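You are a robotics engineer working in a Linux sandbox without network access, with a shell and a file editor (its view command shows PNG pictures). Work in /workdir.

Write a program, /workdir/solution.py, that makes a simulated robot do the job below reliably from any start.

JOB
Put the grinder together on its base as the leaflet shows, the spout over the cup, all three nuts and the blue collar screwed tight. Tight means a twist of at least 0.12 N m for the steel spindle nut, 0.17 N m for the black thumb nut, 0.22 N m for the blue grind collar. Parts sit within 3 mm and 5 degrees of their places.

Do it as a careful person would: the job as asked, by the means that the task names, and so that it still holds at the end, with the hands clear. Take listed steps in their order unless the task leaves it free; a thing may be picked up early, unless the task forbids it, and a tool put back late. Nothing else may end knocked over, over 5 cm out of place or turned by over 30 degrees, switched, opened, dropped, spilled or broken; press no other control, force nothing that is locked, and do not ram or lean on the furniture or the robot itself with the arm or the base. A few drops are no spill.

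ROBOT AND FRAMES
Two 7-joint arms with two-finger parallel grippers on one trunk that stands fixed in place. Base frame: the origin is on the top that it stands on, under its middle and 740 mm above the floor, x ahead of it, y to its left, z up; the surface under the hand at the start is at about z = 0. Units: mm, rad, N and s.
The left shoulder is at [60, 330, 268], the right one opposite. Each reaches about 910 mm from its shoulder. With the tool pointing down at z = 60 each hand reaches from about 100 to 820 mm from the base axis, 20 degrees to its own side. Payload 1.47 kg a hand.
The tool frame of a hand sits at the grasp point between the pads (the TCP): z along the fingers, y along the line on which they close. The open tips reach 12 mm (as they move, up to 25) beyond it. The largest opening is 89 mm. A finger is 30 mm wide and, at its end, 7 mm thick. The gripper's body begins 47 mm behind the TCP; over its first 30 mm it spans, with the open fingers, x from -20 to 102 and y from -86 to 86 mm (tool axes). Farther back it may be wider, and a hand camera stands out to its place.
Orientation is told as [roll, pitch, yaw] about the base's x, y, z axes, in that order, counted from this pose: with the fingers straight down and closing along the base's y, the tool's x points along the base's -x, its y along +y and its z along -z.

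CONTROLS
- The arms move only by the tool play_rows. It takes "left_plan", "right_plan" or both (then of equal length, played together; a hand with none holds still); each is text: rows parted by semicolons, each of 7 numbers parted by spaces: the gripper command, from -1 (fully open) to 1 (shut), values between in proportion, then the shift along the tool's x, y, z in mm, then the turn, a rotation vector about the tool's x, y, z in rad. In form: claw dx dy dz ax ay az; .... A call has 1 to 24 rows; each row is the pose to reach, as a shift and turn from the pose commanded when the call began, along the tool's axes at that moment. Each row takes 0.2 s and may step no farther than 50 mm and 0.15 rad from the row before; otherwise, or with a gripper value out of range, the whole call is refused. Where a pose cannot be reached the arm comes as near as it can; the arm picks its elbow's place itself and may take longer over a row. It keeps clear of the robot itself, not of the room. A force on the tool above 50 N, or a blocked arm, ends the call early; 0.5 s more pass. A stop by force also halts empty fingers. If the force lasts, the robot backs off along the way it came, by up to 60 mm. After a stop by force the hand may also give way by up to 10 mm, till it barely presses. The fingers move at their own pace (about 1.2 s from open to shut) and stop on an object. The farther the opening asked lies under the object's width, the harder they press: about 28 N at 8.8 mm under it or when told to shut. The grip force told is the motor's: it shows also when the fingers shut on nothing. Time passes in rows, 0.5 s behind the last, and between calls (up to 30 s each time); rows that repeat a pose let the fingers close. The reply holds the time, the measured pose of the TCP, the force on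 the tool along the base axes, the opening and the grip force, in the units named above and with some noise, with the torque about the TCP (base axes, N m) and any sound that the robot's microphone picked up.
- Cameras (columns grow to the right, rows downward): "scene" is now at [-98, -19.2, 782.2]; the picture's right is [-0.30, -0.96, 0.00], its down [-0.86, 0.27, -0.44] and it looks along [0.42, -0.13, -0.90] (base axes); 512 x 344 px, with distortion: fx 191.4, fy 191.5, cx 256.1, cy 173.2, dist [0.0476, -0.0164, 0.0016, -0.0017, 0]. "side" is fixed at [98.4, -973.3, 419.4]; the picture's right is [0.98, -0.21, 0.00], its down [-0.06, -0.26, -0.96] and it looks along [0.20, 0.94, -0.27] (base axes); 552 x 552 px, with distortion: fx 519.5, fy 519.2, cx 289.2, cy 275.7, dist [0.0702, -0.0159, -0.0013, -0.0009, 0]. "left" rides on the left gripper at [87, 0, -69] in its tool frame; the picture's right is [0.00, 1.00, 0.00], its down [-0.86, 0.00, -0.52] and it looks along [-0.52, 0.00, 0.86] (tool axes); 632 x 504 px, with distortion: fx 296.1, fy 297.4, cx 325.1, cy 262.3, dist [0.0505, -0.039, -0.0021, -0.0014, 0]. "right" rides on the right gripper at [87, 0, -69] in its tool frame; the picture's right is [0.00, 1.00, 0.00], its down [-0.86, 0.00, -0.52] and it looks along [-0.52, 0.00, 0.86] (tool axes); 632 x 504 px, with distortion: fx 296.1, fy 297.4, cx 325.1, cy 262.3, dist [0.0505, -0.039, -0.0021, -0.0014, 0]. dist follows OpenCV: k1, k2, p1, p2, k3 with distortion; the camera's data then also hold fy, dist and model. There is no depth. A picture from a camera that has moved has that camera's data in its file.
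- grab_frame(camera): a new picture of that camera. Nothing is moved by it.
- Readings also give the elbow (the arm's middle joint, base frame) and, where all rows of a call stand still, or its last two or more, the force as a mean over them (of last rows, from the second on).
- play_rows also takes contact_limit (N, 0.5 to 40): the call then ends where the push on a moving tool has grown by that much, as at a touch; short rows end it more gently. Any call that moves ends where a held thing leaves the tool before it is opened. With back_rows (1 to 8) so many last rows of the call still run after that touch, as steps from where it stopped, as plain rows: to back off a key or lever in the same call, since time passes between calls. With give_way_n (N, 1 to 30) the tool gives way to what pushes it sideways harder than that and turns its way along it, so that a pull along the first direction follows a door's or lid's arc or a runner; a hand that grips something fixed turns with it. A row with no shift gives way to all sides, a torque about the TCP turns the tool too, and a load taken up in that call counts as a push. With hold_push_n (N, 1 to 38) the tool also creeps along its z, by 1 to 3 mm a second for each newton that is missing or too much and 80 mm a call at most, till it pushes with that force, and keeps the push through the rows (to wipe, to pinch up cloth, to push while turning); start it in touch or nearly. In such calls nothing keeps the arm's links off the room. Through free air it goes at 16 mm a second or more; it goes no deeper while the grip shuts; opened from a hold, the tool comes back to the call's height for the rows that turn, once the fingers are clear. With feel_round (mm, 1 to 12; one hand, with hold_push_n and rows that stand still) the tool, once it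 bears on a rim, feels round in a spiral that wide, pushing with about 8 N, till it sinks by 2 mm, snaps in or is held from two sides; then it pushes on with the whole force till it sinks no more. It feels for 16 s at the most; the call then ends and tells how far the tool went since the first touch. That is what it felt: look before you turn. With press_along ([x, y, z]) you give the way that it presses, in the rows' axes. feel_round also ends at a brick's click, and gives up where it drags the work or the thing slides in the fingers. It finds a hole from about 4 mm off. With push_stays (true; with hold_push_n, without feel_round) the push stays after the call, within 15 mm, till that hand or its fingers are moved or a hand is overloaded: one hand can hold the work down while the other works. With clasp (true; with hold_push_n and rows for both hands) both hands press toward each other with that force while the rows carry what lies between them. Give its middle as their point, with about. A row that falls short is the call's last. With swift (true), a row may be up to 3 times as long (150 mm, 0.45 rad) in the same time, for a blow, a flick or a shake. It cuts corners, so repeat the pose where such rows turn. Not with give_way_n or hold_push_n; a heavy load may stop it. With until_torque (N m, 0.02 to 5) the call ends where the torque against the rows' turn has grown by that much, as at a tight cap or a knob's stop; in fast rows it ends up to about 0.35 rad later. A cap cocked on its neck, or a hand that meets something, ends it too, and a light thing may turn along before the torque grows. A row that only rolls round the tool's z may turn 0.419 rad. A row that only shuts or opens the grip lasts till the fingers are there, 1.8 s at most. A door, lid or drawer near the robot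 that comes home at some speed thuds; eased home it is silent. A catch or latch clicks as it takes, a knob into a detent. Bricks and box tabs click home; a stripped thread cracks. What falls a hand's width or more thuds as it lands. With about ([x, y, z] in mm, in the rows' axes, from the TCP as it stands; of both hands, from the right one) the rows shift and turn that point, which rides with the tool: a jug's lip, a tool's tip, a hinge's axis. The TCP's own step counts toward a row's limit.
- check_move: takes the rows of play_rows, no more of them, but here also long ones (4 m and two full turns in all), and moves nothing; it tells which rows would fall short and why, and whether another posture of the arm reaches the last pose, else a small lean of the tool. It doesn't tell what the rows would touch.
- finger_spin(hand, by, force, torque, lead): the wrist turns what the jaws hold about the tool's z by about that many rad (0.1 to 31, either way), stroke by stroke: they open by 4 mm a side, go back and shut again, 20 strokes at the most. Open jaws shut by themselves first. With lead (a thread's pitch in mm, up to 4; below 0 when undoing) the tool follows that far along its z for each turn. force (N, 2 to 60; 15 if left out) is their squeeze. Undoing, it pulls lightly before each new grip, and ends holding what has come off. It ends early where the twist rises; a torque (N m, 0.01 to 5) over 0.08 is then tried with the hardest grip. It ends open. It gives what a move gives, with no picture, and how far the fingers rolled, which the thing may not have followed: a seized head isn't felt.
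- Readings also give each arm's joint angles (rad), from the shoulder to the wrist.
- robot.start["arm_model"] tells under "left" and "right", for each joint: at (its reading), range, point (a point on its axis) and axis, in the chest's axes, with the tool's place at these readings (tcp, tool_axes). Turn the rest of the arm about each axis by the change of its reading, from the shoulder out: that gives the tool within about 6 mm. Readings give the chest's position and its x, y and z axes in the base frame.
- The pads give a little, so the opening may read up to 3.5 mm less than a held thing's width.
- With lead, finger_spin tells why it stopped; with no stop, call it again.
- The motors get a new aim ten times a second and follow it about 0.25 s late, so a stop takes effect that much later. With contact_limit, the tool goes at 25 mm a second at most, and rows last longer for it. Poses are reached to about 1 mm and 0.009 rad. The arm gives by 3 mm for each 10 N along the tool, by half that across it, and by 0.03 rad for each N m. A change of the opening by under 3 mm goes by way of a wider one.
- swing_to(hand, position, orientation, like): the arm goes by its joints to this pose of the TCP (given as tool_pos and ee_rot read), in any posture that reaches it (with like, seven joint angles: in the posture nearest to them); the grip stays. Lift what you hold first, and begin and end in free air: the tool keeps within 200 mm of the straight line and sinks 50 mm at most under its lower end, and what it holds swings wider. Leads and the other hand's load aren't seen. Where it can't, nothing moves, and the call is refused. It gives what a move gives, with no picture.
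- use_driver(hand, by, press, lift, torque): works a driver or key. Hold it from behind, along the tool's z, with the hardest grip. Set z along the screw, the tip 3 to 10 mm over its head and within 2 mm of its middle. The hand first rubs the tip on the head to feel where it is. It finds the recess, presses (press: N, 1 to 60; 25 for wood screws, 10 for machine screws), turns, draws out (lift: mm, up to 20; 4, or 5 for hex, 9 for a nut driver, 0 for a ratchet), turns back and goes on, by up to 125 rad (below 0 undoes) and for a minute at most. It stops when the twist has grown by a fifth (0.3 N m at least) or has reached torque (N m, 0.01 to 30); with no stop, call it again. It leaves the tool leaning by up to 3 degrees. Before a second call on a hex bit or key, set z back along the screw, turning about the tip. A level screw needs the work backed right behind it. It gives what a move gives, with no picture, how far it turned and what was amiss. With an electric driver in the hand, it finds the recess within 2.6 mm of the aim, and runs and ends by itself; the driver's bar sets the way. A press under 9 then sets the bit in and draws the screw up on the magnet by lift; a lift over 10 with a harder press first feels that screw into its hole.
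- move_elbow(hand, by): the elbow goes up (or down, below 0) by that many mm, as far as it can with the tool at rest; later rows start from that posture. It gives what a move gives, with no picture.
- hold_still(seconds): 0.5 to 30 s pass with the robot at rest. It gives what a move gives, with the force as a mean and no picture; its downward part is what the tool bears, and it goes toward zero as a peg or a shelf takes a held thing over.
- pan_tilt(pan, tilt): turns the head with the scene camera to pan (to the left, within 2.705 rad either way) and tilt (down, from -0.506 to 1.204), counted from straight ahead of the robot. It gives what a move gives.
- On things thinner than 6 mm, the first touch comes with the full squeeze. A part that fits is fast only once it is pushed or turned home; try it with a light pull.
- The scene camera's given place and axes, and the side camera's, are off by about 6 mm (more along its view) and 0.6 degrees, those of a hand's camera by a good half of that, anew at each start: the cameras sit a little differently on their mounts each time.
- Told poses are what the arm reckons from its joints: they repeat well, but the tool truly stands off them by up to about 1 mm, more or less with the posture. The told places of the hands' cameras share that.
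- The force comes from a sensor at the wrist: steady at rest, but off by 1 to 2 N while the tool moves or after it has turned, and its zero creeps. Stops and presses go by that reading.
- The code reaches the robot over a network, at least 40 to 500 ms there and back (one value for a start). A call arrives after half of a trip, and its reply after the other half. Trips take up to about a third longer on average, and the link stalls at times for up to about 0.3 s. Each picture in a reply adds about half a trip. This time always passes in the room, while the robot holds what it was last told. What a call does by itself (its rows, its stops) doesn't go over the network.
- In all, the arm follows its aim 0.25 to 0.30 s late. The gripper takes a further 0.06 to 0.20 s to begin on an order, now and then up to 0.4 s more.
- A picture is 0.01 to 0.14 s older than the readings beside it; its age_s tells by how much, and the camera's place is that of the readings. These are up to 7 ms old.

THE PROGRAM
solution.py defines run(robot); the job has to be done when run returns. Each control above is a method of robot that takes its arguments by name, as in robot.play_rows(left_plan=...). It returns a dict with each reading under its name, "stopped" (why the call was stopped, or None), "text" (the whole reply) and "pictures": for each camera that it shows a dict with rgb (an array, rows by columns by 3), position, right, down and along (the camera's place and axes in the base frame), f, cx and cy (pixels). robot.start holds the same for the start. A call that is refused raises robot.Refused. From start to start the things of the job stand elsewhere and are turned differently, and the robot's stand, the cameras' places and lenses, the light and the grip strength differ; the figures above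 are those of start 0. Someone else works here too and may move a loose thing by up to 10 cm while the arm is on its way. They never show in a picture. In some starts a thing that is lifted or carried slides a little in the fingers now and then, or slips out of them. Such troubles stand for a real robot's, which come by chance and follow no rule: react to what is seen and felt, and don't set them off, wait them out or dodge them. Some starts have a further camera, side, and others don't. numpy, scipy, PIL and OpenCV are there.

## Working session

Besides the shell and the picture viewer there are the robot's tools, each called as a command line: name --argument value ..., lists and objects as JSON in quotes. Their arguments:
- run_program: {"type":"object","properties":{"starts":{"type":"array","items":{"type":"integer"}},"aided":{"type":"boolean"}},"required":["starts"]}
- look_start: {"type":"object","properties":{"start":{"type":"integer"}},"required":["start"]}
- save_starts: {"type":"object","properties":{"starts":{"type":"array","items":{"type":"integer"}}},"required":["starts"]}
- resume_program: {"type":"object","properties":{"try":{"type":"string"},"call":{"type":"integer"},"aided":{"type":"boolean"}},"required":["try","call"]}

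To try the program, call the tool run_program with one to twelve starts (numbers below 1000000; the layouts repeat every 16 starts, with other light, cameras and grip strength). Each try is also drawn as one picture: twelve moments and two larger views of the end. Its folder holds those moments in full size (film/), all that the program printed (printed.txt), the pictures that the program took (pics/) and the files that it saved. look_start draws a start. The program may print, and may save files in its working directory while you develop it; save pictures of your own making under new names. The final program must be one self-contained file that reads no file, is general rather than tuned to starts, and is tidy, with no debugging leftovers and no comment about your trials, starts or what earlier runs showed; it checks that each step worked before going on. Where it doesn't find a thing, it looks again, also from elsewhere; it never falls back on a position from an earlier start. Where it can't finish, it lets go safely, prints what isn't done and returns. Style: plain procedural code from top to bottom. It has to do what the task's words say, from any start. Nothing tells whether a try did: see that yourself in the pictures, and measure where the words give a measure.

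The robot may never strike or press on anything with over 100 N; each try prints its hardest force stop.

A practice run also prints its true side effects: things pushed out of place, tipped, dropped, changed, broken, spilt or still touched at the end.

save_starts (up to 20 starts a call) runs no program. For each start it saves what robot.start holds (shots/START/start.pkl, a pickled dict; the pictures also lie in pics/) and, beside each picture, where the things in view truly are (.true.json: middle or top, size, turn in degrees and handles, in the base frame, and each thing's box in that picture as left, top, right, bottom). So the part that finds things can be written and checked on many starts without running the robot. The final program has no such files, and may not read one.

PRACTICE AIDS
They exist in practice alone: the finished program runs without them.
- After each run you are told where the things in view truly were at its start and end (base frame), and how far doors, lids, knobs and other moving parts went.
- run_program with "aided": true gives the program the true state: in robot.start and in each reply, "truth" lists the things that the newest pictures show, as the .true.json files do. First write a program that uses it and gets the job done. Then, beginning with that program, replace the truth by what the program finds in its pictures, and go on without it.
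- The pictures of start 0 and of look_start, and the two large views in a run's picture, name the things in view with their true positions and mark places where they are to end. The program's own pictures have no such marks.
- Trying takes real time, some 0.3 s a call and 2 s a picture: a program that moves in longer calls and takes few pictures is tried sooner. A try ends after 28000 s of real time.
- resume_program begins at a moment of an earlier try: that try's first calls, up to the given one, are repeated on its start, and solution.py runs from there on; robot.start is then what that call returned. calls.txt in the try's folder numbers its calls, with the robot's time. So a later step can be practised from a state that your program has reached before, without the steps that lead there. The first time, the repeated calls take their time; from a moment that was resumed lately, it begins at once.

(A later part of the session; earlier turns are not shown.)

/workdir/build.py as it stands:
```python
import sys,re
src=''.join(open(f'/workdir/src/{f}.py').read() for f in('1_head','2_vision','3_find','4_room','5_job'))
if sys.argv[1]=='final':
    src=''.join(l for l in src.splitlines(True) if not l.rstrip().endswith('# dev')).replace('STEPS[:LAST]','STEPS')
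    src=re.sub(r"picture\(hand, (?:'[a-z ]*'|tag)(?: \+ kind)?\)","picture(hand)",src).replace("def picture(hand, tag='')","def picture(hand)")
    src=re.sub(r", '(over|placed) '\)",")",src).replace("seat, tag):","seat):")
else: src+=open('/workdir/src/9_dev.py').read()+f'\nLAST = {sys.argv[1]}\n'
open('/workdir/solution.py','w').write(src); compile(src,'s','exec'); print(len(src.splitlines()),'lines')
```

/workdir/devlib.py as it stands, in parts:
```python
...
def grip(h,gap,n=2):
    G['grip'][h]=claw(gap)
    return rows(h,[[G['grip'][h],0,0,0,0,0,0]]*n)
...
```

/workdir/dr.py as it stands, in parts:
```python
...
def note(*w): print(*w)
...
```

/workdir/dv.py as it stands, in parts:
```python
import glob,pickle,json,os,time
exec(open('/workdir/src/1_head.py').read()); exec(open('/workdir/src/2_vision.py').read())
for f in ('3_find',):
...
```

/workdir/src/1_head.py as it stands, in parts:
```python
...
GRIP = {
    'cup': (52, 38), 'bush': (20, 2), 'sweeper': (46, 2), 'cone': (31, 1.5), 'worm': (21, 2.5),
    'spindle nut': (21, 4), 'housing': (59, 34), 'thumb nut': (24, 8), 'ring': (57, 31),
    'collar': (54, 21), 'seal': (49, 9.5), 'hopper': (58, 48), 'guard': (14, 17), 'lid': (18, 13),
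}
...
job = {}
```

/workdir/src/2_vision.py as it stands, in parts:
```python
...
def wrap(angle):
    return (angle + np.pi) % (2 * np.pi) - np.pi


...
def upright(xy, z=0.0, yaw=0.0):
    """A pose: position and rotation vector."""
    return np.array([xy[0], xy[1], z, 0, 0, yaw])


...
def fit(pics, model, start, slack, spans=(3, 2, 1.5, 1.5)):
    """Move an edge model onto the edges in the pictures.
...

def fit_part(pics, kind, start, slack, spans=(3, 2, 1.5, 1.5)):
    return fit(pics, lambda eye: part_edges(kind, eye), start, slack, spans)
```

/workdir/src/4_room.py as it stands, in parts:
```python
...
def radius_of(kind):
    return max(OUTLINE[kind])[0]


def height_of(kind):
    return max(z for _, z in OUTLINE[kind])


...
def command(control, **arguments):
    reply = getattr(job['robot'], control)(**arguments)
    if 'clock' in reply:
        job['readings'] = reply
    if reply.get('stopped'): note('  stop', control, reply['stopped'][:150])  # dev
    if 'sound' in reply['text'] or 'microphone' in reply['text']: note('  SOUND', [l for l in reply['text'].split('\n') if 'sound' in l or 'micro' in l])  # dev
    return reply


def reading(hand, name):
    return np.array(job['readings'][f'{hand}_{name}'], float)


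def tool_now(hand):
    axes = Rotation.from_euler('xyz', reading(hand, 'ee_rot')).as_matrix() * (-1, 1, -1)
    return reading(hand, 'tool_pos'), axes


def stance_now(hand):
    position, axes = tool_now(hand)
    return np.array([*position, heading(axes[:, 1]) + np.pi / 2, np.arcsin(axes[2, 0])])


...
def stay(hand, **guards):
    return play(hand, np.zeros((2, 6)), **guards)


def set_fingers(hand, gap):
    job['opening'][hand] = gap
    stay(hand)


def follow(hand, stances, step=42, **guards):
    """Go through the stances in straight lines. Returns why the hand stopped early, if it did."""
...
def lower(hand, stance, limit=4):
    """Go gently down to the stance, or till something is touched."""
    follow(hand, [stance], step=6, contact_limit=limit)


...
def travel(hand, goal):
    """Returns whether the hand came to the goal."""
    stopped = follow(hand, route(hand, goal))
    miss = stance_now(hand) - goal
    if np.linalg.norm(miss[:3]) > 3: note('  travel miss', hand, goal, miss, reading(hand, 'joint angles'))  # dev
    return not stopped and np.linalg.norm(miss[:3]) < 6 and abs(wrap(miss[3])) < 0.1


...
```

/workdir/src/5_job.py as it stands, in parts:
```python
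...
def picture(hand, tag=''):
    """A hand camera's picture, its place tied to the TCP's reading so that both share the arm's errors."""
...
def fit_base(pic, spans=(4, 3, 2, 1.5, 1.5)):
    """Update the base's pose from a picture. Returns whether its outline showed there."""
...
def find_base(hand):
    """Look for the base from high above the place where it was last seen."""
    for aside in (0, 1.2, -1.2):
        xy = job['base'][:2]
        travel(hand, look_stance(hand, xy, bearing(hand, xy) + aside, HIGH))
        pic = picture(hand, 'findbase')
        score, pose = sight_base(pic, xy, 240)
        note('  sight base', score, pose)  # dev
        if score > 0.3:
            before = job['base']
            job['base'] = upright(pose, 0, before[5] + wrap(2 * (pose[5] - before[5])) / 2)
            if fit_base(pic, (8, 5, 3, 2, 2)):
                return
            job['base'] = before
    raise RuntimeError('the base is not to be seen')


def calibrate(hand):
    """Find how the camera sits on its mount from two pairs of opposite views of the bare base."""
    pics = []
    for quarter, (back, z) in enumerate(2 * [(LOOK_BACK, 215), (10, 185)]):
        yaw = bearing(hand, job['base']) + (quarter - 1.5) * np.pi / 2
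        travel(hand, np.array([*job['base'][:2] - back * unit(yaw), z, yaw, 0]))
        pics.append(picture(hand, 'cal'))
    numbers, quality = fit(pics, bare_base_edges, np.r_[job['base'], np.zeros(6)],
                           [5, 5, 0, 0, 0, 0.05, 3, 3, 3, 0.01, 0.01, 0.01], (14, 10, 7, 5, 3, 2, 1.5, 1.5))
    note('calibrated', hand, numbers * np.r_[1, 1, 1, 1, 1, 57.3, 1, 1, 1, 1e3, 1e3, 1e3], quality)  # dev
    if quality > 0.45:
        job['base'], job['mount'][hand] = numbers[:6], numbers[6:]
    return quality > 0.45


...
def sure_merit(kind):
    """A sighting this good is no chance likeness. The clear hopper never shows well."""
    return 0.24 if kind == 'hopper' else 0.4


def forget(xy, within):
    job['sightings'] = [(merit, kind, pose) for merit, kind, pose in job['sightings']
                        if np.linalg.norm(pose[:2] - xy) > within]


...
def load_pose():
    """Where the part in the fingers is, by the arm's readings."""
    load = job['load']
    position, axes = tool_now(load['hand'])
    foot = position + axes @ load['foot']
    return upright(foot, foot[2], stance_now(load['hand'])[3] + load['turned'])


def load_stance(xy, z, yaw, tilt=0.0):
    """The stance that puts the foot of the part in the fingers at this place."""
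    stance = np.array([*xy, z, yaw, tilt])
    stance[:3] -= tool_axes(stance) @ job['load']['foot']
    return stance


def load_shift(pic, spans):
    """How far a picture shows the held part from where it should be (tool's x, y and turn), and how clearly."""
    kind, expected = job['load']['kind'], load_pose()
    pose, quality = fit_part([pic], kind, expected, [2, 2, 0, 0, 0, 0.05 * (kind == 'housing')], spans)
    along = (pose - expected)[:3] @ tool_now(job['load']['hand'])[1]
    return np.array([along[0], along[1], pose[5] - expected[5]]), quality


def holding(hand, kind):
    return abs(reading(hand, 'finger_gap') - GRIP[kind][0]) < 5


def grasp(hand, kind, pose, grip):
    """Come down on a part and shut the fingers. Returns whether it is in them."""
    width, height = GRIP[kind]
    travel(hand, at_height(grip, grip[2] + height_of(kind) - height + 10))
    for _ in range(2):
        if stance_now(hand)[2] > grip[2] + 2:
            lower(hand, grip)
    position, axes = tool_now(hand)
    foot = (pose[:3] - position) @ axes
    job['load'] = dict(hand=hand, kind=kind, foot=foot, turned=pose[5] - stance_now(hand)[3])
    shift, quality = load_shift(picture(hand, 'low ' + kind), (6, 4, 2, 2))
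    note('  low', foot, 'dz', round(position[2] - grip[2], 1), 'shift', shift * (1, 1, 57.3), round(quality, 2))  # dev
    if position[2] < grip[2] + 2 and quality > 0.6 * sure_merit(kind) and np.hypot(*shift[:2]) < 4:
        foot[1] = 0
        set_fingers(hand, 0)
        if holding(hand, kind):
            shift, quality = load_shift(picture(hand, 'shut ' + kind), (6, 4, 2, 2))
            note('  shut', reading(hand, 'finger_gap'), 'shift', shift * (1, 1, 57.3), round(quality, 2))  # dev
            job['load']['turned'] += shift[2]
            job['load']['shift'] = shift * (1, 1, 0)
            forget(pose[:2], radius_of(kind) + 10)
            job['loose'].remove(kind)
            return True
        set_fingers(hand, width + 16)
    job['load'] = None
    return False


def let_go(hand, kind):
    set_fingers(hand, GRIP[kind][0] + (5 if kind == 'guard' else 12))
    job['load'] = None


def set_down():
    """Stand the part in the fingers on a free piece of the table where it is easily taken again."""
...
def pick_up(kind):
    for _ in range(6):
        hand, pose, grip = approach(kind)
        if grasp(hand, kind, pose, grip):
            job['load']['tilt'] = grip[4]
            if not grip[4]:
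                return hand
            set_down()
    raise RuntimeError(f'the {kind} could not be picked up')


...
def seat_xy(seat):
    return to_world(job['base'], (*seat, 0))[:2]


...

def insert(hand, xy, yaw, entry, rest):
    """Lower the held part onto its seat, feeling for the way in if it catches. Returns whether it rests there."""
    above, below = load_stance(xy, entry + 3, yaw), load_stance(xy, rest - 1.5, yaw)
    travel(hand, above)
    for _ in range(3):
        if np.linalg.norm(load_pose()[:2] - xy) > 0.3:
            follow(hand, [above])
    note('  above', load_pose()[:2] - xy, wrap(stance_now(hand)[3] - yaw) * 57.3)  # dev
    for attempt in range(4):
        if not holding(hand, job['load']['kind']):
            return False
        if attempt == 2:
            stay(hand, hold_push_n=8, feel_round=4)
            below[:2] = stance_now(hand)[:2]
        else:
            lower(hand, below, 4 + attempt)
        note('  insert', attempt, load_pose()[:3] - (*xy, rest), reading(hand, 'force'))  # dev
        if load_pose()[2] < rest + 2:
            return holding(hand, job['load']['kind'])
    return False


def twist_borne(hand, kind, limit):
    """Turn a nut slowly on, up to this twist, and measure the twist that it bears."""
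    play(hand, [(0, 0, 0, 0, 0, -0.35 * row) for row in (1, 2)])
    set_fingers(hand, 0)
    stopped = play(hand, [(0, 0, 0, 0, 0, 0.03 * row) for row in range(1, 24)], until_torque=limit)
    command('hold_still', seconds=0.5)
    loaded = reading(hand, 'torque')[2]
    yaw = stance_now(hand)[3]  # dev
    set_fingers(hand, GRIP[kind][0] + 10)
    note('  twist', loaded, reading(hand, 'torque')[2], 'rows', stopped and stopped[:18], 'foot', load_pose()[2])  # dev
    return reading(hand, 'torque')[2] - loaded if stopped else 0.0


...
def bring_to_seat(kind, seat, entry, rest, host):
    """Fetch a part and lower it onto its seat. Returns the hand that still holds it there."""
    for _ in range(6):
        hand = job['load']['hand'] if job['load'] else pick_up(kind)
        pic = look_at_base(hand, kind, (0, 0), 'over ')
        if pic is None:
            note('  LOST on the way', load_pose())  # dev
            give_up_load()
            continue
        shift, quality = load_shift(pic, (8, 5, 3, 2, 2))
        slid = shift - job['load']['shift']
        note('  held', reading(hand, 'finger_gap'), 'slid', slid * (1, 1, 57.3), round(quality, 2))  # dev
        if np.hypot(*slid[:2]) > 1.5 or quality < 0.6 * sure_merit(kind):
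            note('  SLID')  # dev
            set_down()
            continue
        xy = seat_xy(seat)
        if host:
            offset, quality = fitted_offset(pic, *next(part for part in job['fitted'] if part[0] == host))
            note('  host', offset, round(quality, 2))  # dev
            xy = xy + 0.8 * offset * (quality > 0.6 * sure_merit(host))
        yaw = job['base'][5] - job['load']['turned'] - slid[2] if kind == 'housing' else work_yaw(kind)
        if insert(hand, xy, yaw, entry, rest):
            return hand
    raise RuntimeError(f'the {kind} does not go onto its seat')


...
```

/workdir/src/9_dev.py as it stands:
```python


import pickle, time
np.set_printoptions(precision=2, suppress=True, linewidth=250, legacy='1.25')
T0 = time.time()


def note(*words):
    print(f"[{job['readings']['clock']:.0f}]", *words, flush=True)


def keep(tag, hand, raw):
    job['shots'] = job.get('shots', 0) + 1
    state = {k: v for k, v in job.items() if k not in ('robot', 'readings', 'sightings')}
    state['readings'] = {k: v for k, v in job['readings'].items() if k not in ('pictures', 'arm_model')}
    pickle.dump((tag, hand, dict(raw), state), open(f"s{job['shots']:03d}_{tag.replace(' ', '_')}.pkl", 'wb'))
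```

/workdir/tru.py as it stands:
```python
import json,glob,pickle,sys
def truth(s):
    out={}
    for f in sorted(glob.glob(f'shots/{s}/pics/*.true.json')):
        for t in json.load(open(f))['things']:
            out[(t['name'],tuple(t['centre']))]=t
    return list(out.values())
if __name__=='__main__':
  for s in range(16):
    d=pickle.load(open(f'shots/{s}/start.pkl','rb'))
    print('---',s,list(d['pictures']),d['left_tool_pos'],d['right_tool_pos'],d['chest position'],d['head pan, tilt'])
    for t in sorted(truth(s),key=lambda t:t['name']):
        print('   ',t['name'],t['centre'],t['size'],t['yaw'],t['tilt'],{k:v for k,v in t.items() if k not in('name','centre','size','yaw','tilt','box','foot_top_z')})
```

```bash
cd /workdir && python3 - <<'E'
p='src/5_job.py'; s=open(p).read()
def rep(a,b):
    global s
    assert s.count(a)==1,(s.count(a),a)
    s=s.replace(a,b)
rep('''    numbers, quality = fit(pics, bare_base_edges, np.r_[job['base'], np.zeros(6)],
                           [5, 5, 0, 0, 0, 0.05, 3, 3, 3, 0.01, 0.01, 0.01], (14, 10, 7, 5, 3, 2, 1.5, 1.5))
''','''    slack = [5, 5, 0, 0, 0, 0.05, 3, 3, 3, 0.01, 0.01, 0.01]
    rough = [fit(pics, box_edges, np.r_[job['base'], shift, np.zeros(3)], slack, (20, 14, 10, 7, 5, 3))[0]
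             for shift in (np.zeros(3), *4 * np.eye(3), *-4 * np.eye(3))]
    numbers, quality = best(fit(pics, bare_base_edges, start, slack, (4, 3, 2, 1.5, 1.5)) for start in rough)
''')
rep('''    if quality > 0.45:
        job['base'], job['mount'][hand] = numbers[:6], numbers[6:]
    return quality > 0.45
''','''    if quality > 0.55:
        job['base'], job['mount'][hand] = numbers[:6], numbers[6:]
    return quality > 0.55
''')
rep('''            if fit_base(pic, (8, 5, 3, 2, 2)):
''','''            if fit_base(pic, (8, 5, 3, 2, 2)) or score > 0.55:
''')
a=s.index('def load_shift('); b=s.index('def holding(')
s=s[:a]+'''def follow_slide(pic):
    """Measure how far the held part has slid since it was gripped. Returns whether it is still held well."""
    load = job['load']
    kind, seen = load['kind'], load['seen']
    as_gripped = dict(pic, **load['camera'])
    pose, quality = best(fit_part([as_gripped], kind, seen - (0, 0, sunk, 0, 0, 0), [0.3, 0.3, 2, 0, 0, 0], (4, 3, 2, 1.5))
                         for sunk in (0, 3, 6))
    slid = (pose - seen)[:3] @ load['axes']
    note('  slid', slid, round(quality, 2), 'of', round(load['quality'], 2), reading(load['hand'], 'finger_gap'))  # dev
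    if quality < 0.6 * load['quality'] or np.hypot(*slid[:2]) > 1.3 or slid[2] < -2:
        return False
    load['foot'] = load['gripped'] + slid
    return height_of(kind) - GRIP[kind][1] - slid[2] > 2.5


'''+s[b:]
a=s.index("    position, axes = tool_now(hand)\n    foot = (pose[:3] - position) @ axes"); b=s.index('def let_go(')
s=s[:a]+'''    slack = [2, 2, 0, 0, 0, 0.05 * (kind == 'housing')]
    seen, quality = fit_part([picture(hand, 'low ' + kind)], kind, pose, slack, (6, 4, 2, 2))
    position, axes = tool_now(hand)
    foot = (pose[:3] - position) @ axes
    note('  low', foot, 'dz', round(position[2] - grip[2], 1), 'shift', (seen - pose)[:3] @ axes, round(quality, 2))  # dev
    if position[2] > grip[2] + 2 or quality < 0.6 * sure_merit(kind) or np.linalg.norm((seen - pose)[:2]) > 4:
        return False
    set_fingers(hand, 0)
    if not holding(hand, kind):
        set_fingers(hand, width + 16)
        return False
    pic = picture(hand, 'shut ' + kind)
    position, axes = tool_now(hand)
    foot = (pose[:3] - position) @ axes * (1, 0, 1)
    seen, quality = fit_part([pic], kind, upright(position + axes @ foot, 0, pose[5]), slack, (4, 3, 2, 1.5))
    note('  shut', reading(hand, 'finger_gap'), foot, 'shift', (seen[:3] - position) @ axes - foot, round((seen[5] - pose[5]) * 57.3, 1), round(quality, 2))  # dev
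    job['load'] = dict(hand=hand, kind=kind, tilt=grip[4], foot=foot, gripped=foot, turned=seen[5] - stance_now(hand)[3],
                       seen=seen, quality=quality, axes=axes, camera=dict(eye=pic['eye'], axes=pic['axes']))
    forget(pose[:2], radius_of(kind) + 10)
    job['loose'].remove(kind)
    return True


'''+s[b:]
rep('''            job['load']['tilt'] = grip[4]
''','')
a=s.index('def insert('); b=s.index('def twist_borne(')
s=s[:a]+'''def insert(hand, xy, yaw, entry, rest):
    """Lower the held part onto its seat, feeling for the way in if it catches. Returns whether it rests there."""
    kind = job['load']['kind']
    travel(hand, load_stance(xy, entry + 6, yaw))
    if not (holding(hand, kind) and follow_slide(picture(hand, 'above ' + kind))):
        return False
    for _ in range(3):
        if np.linalg.norm(load_pose()[:2] - xy) > 0.3:
            follow(hand, [load_stance(xy, entry + 3, yaw)])
    note('  above', load_pose()[:2] - xy, wrap(stance_now(hand)[3] - yaw) * 57.3)  # dev
    for attempt in range(4):
        if attempt == 2:
            stay(hand, hold_push_n=8, feel_round=4)
            xy = load_pose()[:2]
        else:
            lower(hand, load_stance(xy, rest - 1.5, yaw), 4 + attempt)
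        note('  insert', attempt, load_pose()[:3] - (*xy, rest), reading(hand, 'force'))  # dev
        if load_pose()[2] > rest + 2 and holding(hand, kind):
            follow_slide(picture(hand, 'caught ' + kind))
        if load_pose()[2] < rest + 2 or not holding(hand, kind):
            return holding(hand, kind)
    return False


'''+s[b:]
a=s.index("        shift, quality = load_shift(pic, (8, 5, 3, 2, 2))"); b=s.index("        xy = seat_xy(seat)\n        if host")
s=s[:a]+'''        if not follow_slide(pic):
            note('  SLID')  # dev
            set_down()
            continue
'''+s[b:]
rep("job['load']['turned'] - slid[2] if","job['load']['turned'] if")
open(p,'w').write(s)
p='src/2_vision.py'; s=open(p).read()
rep('''def fit_part(''','''def best(fits):
    return max(fits, key=lambda fitted: fitted[1])


def fit_part(''')
open(p,'w').write(s)
E
grep -n "load_shift\|'shift'" -r src mock.py; sed -n 1,200p mock.py
```

```text
src/5_job.py:264:    note('  low', foot, 'dz', round(position[2] - grip[2], 1), 'shift', (seen - pose)[:3] @ axes, round(quality, 2))  # dev
src/5_job.py:275:    note('  shut', reading(hand, 'finger_gap'), foot, 'shift', (seen[:3] - position) @ axes - foot, round((seen[5] - pose[5]) * 57.3, 1), round(quality, 2))  # dev
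import sys,os,pickle,time,numpy as np
from tru import truth
src=open('solution.py').read()
def trial(s,verbose):
    g={}; exec(src,g); globals().update({k:g[k] for k in('unit','upright','wrap','turn','Rotation','GRIP','tip_length')})
    import dv,t_lay
    d=pickle.load(open(f'shots/{s}/start.pkl','rb')); x,y,a=t_lay.BASE[s%16]; base=upright((x,y),0,np.radians(a))
    parts=[[dv.KIND[t['name']],dv.tpose(t)] for t in truth(s) if t['name'] in dv.KIND]
    class R:
        Refused=type('Refused',(Exception,),{}); start=d
        def __init__(S): S.st={k:v for k,v in d.items() if k!='pictures'}; S.st['text']=''; S.held=None; S.pics=0
        def pose(S,h): return np.array(S.st[h+'_tool_pos'],float),Rotation.from_euler('xyz',S.st[h+'_ee_rot']).as_matrix()*(-1,1,-1)
        def put(S,h,p,A,j7=None):
            o=g['stance_now'](h); S.st[h+'_tool_pos']=p; S.st[h+'_ee_rot']=Rotation.from_matrix(A*(-1,1,-1)).as_euler('xyz'); g['job']['readings']=S.st; n=g['stance_now'](h)
            q=list(S.st[h+'_joint angles']); q[6]=j7 if j7 is not None else q[6]-g['INWARD'][h]*wrap(n[3]-g['bearing'](h,n)-o[3]+g['bearing'](h,o)); S.st[h+'_joint angles']=q
            if abs(q[6])>3.2: print('   J7',q[6])
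            if g['near_wall'](g['hand_points'](n,60)): print('   WALL',n)
        def play_rows(S,**k):
            h='left' if 'left_plan' in k else 'right'; rows=np.array([[float(v) for v in r.split()] for r in k[h+'_plan'].split(';')]); p,A=S.pose(h); assert len(rows)<=24
            st=np.diff(np.r_[np.zeros((1,7)),rows],axis=0); assert np.linalg.norm(st[:,1:4],axis=1).max()<50
            last=np.eye(3)
            for r in rows:
                assert Rotation.from_matrix(last.T@turn(r[4:])).magnitude()<(.15 if rows[:,1:6].any() else .419); last=turn(r[4:]); S.put(h,p+A@r[1:4],A@last)
            gap=(1-rows[-1,0])*44.4; p,A=S.pose(h); S.st['clock']+=.2*len(rows)+.7; S.st['stopped']='torque' if 'until_torque' in k else None
            if gap<1 and not S.held:
                c=min(parts,key=lambda c:np.linalg.norm(c[1][:3]-p)); S.held=(c,(c[1][:3]-p)@A,h,c[1][5]-g['stance_now'](h)[3])
            if S.held and S.held[2]==h:
                S.held[0][1]=upright(p+A@S.held[1],(p+A@S.held[1])[2],S.held[3]+g['stance_now'](h)[3])
                if gap>1: S.held=None
                else: gap=GRIP[S.held[0][0]][0]
            S.st[h+'_finger_gap']=gap; S.st[h+'_torque']=[0,0,-.3*('until_torque' in k)]; return dict(S.st)
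        def hold_still(S,**k): return dict(S.st)
        def finger_spin(S,**k): S.held=None; return dict(S.st,stopped='x')
        def check_move(S,**k): return dict(text='ok')
        def swing_to(S,hand,position,orientation,like):
            S.put(hand,np.array(position),Rotation.from_euler('xyz',orientation).as_matrix()*(-1,1,-1),like[6]); S.st[hand+'_joint angles']=like; S.st['clock']+=3; return dict(S.st)
        def grab_frame(S,camera):
            p,A=S.pose(camera); S.pics+=1
            return dict(text='',pictures={camera:dict(d['pictures'][camera],position=p+A@[87,0,-69],right=A[:,1],down=A@[-.856,0,-.517],along=A@[-.517,0,.856])})
    real=g['sight_base']; g['sight_base']=lambda pic,c,r: real(pic,c,r) if r==600 else (1,base)
    g['fit']=lambda pics,m,start,*a:(np.r_[base,start[6:]] if m in(g['box_edges'],g['bare_base_edges']) else start,.8)
    g['sight_parts']=lambda pic,kinds,c,r:[(.7,k,p*[1,1,0,1,1,1]) for k,p in parts if k in kinds and p[2]<5]
    g['keep']=lambda*a:0; log=[]; g['note']=lambda*w:(log.append(w),verbose and print(f"[{g['job']['readings']['clock']:.0f}]",*w)); r=R(); t=time.time(); g['run'](r)
    print(s,'clock',round(r.st['clock']),'pics',r.pics,'cpu',round(time.time()-t,1),'base',[(w[1].round(2),((w[2]-base)*[1,1,1,1,1,57.3])[[0,1,5]].round()) for w in log if w[0]=='scene base'],'stock',[len(w[1]) for w in log if w[0]=='stock'])
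    print('    ',[(w[1],w[4],w[6],w[8],w[10]) for w in log if w[0]=='  grip' and (w[8] or w[10]<12)])
for s in sys.argv[2:]: trial(int(s),int(sys.argv[1]))
```

```bash
cd /workdir && python3 - <<'E'
p='src/4_room.py'; s=open(p).read()
s=s.replace("""    reply = getattr(job['robot'], control)(**arguments)
""","""    reply = getattr(job['robot'], control)(**arguments)
    open('replies.txt', 'a').write(f"\\n>>> {control} {str(arguments)[:1800]}\\n{reply['text']}\\n")  # dev
""")
open(p,'w').write(s)
E
python3 build.py 15 && python3 mock.py 0 0 2 7 && rm -f replies.txt
```

```text
1247 lines
the spindle nut bears a twist of 0.30 N m
the thumb nut bears a twist of 0.30 N m
the thumb nut bears a twist of 0.30 N m
the collar bears a twist of 0.30 N m
the grinder is put together
0 clock 466 pics 120 cpu 5.6 base [(0.58, array([13., -2.,  0.]))] stock [15]
     [('thumb nut', 175, -0.6, -0.15, 26), ('hopper', 167, 0.0, -0.15, 86), ('guard', 182, 0.4, -0.15, 89), ('lid', 155, -0.4, -0.15, 50)]
the spindle nut bears a twist of 0.30 N m
the thumb nut bears a twist of 0.30 N m
the thumb nut bears a twist of 0.30 N m
the collar bears a twist of 0.30 N m
the grinder is put together
2 clock 431 pics 117 cpu 5.2 base [(0.55, array([-2.,  6.,  0.]))] stock [14]
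     [('lid', 151, 0.2, -0.3, 62)]
the spindle nut bears a twist of 0.30 N m
the thumb nut bears a twist of 0.30 N m
the thumb nut bears a twist of 0.30 N m
the collar bears a twist of 0.30 N m
the grinder is put together
7 clock 490 pics 117 cpu 5.8 base [(0.65, array([-23.,   1.,  -1.]))] stock [15]
     [('cup', 183, 0.0, -0.15, 44), ('thumb nut', 175, 0.2, -0.15, 24), ('lid', 145, 0.4, -0.3, 52)]
```

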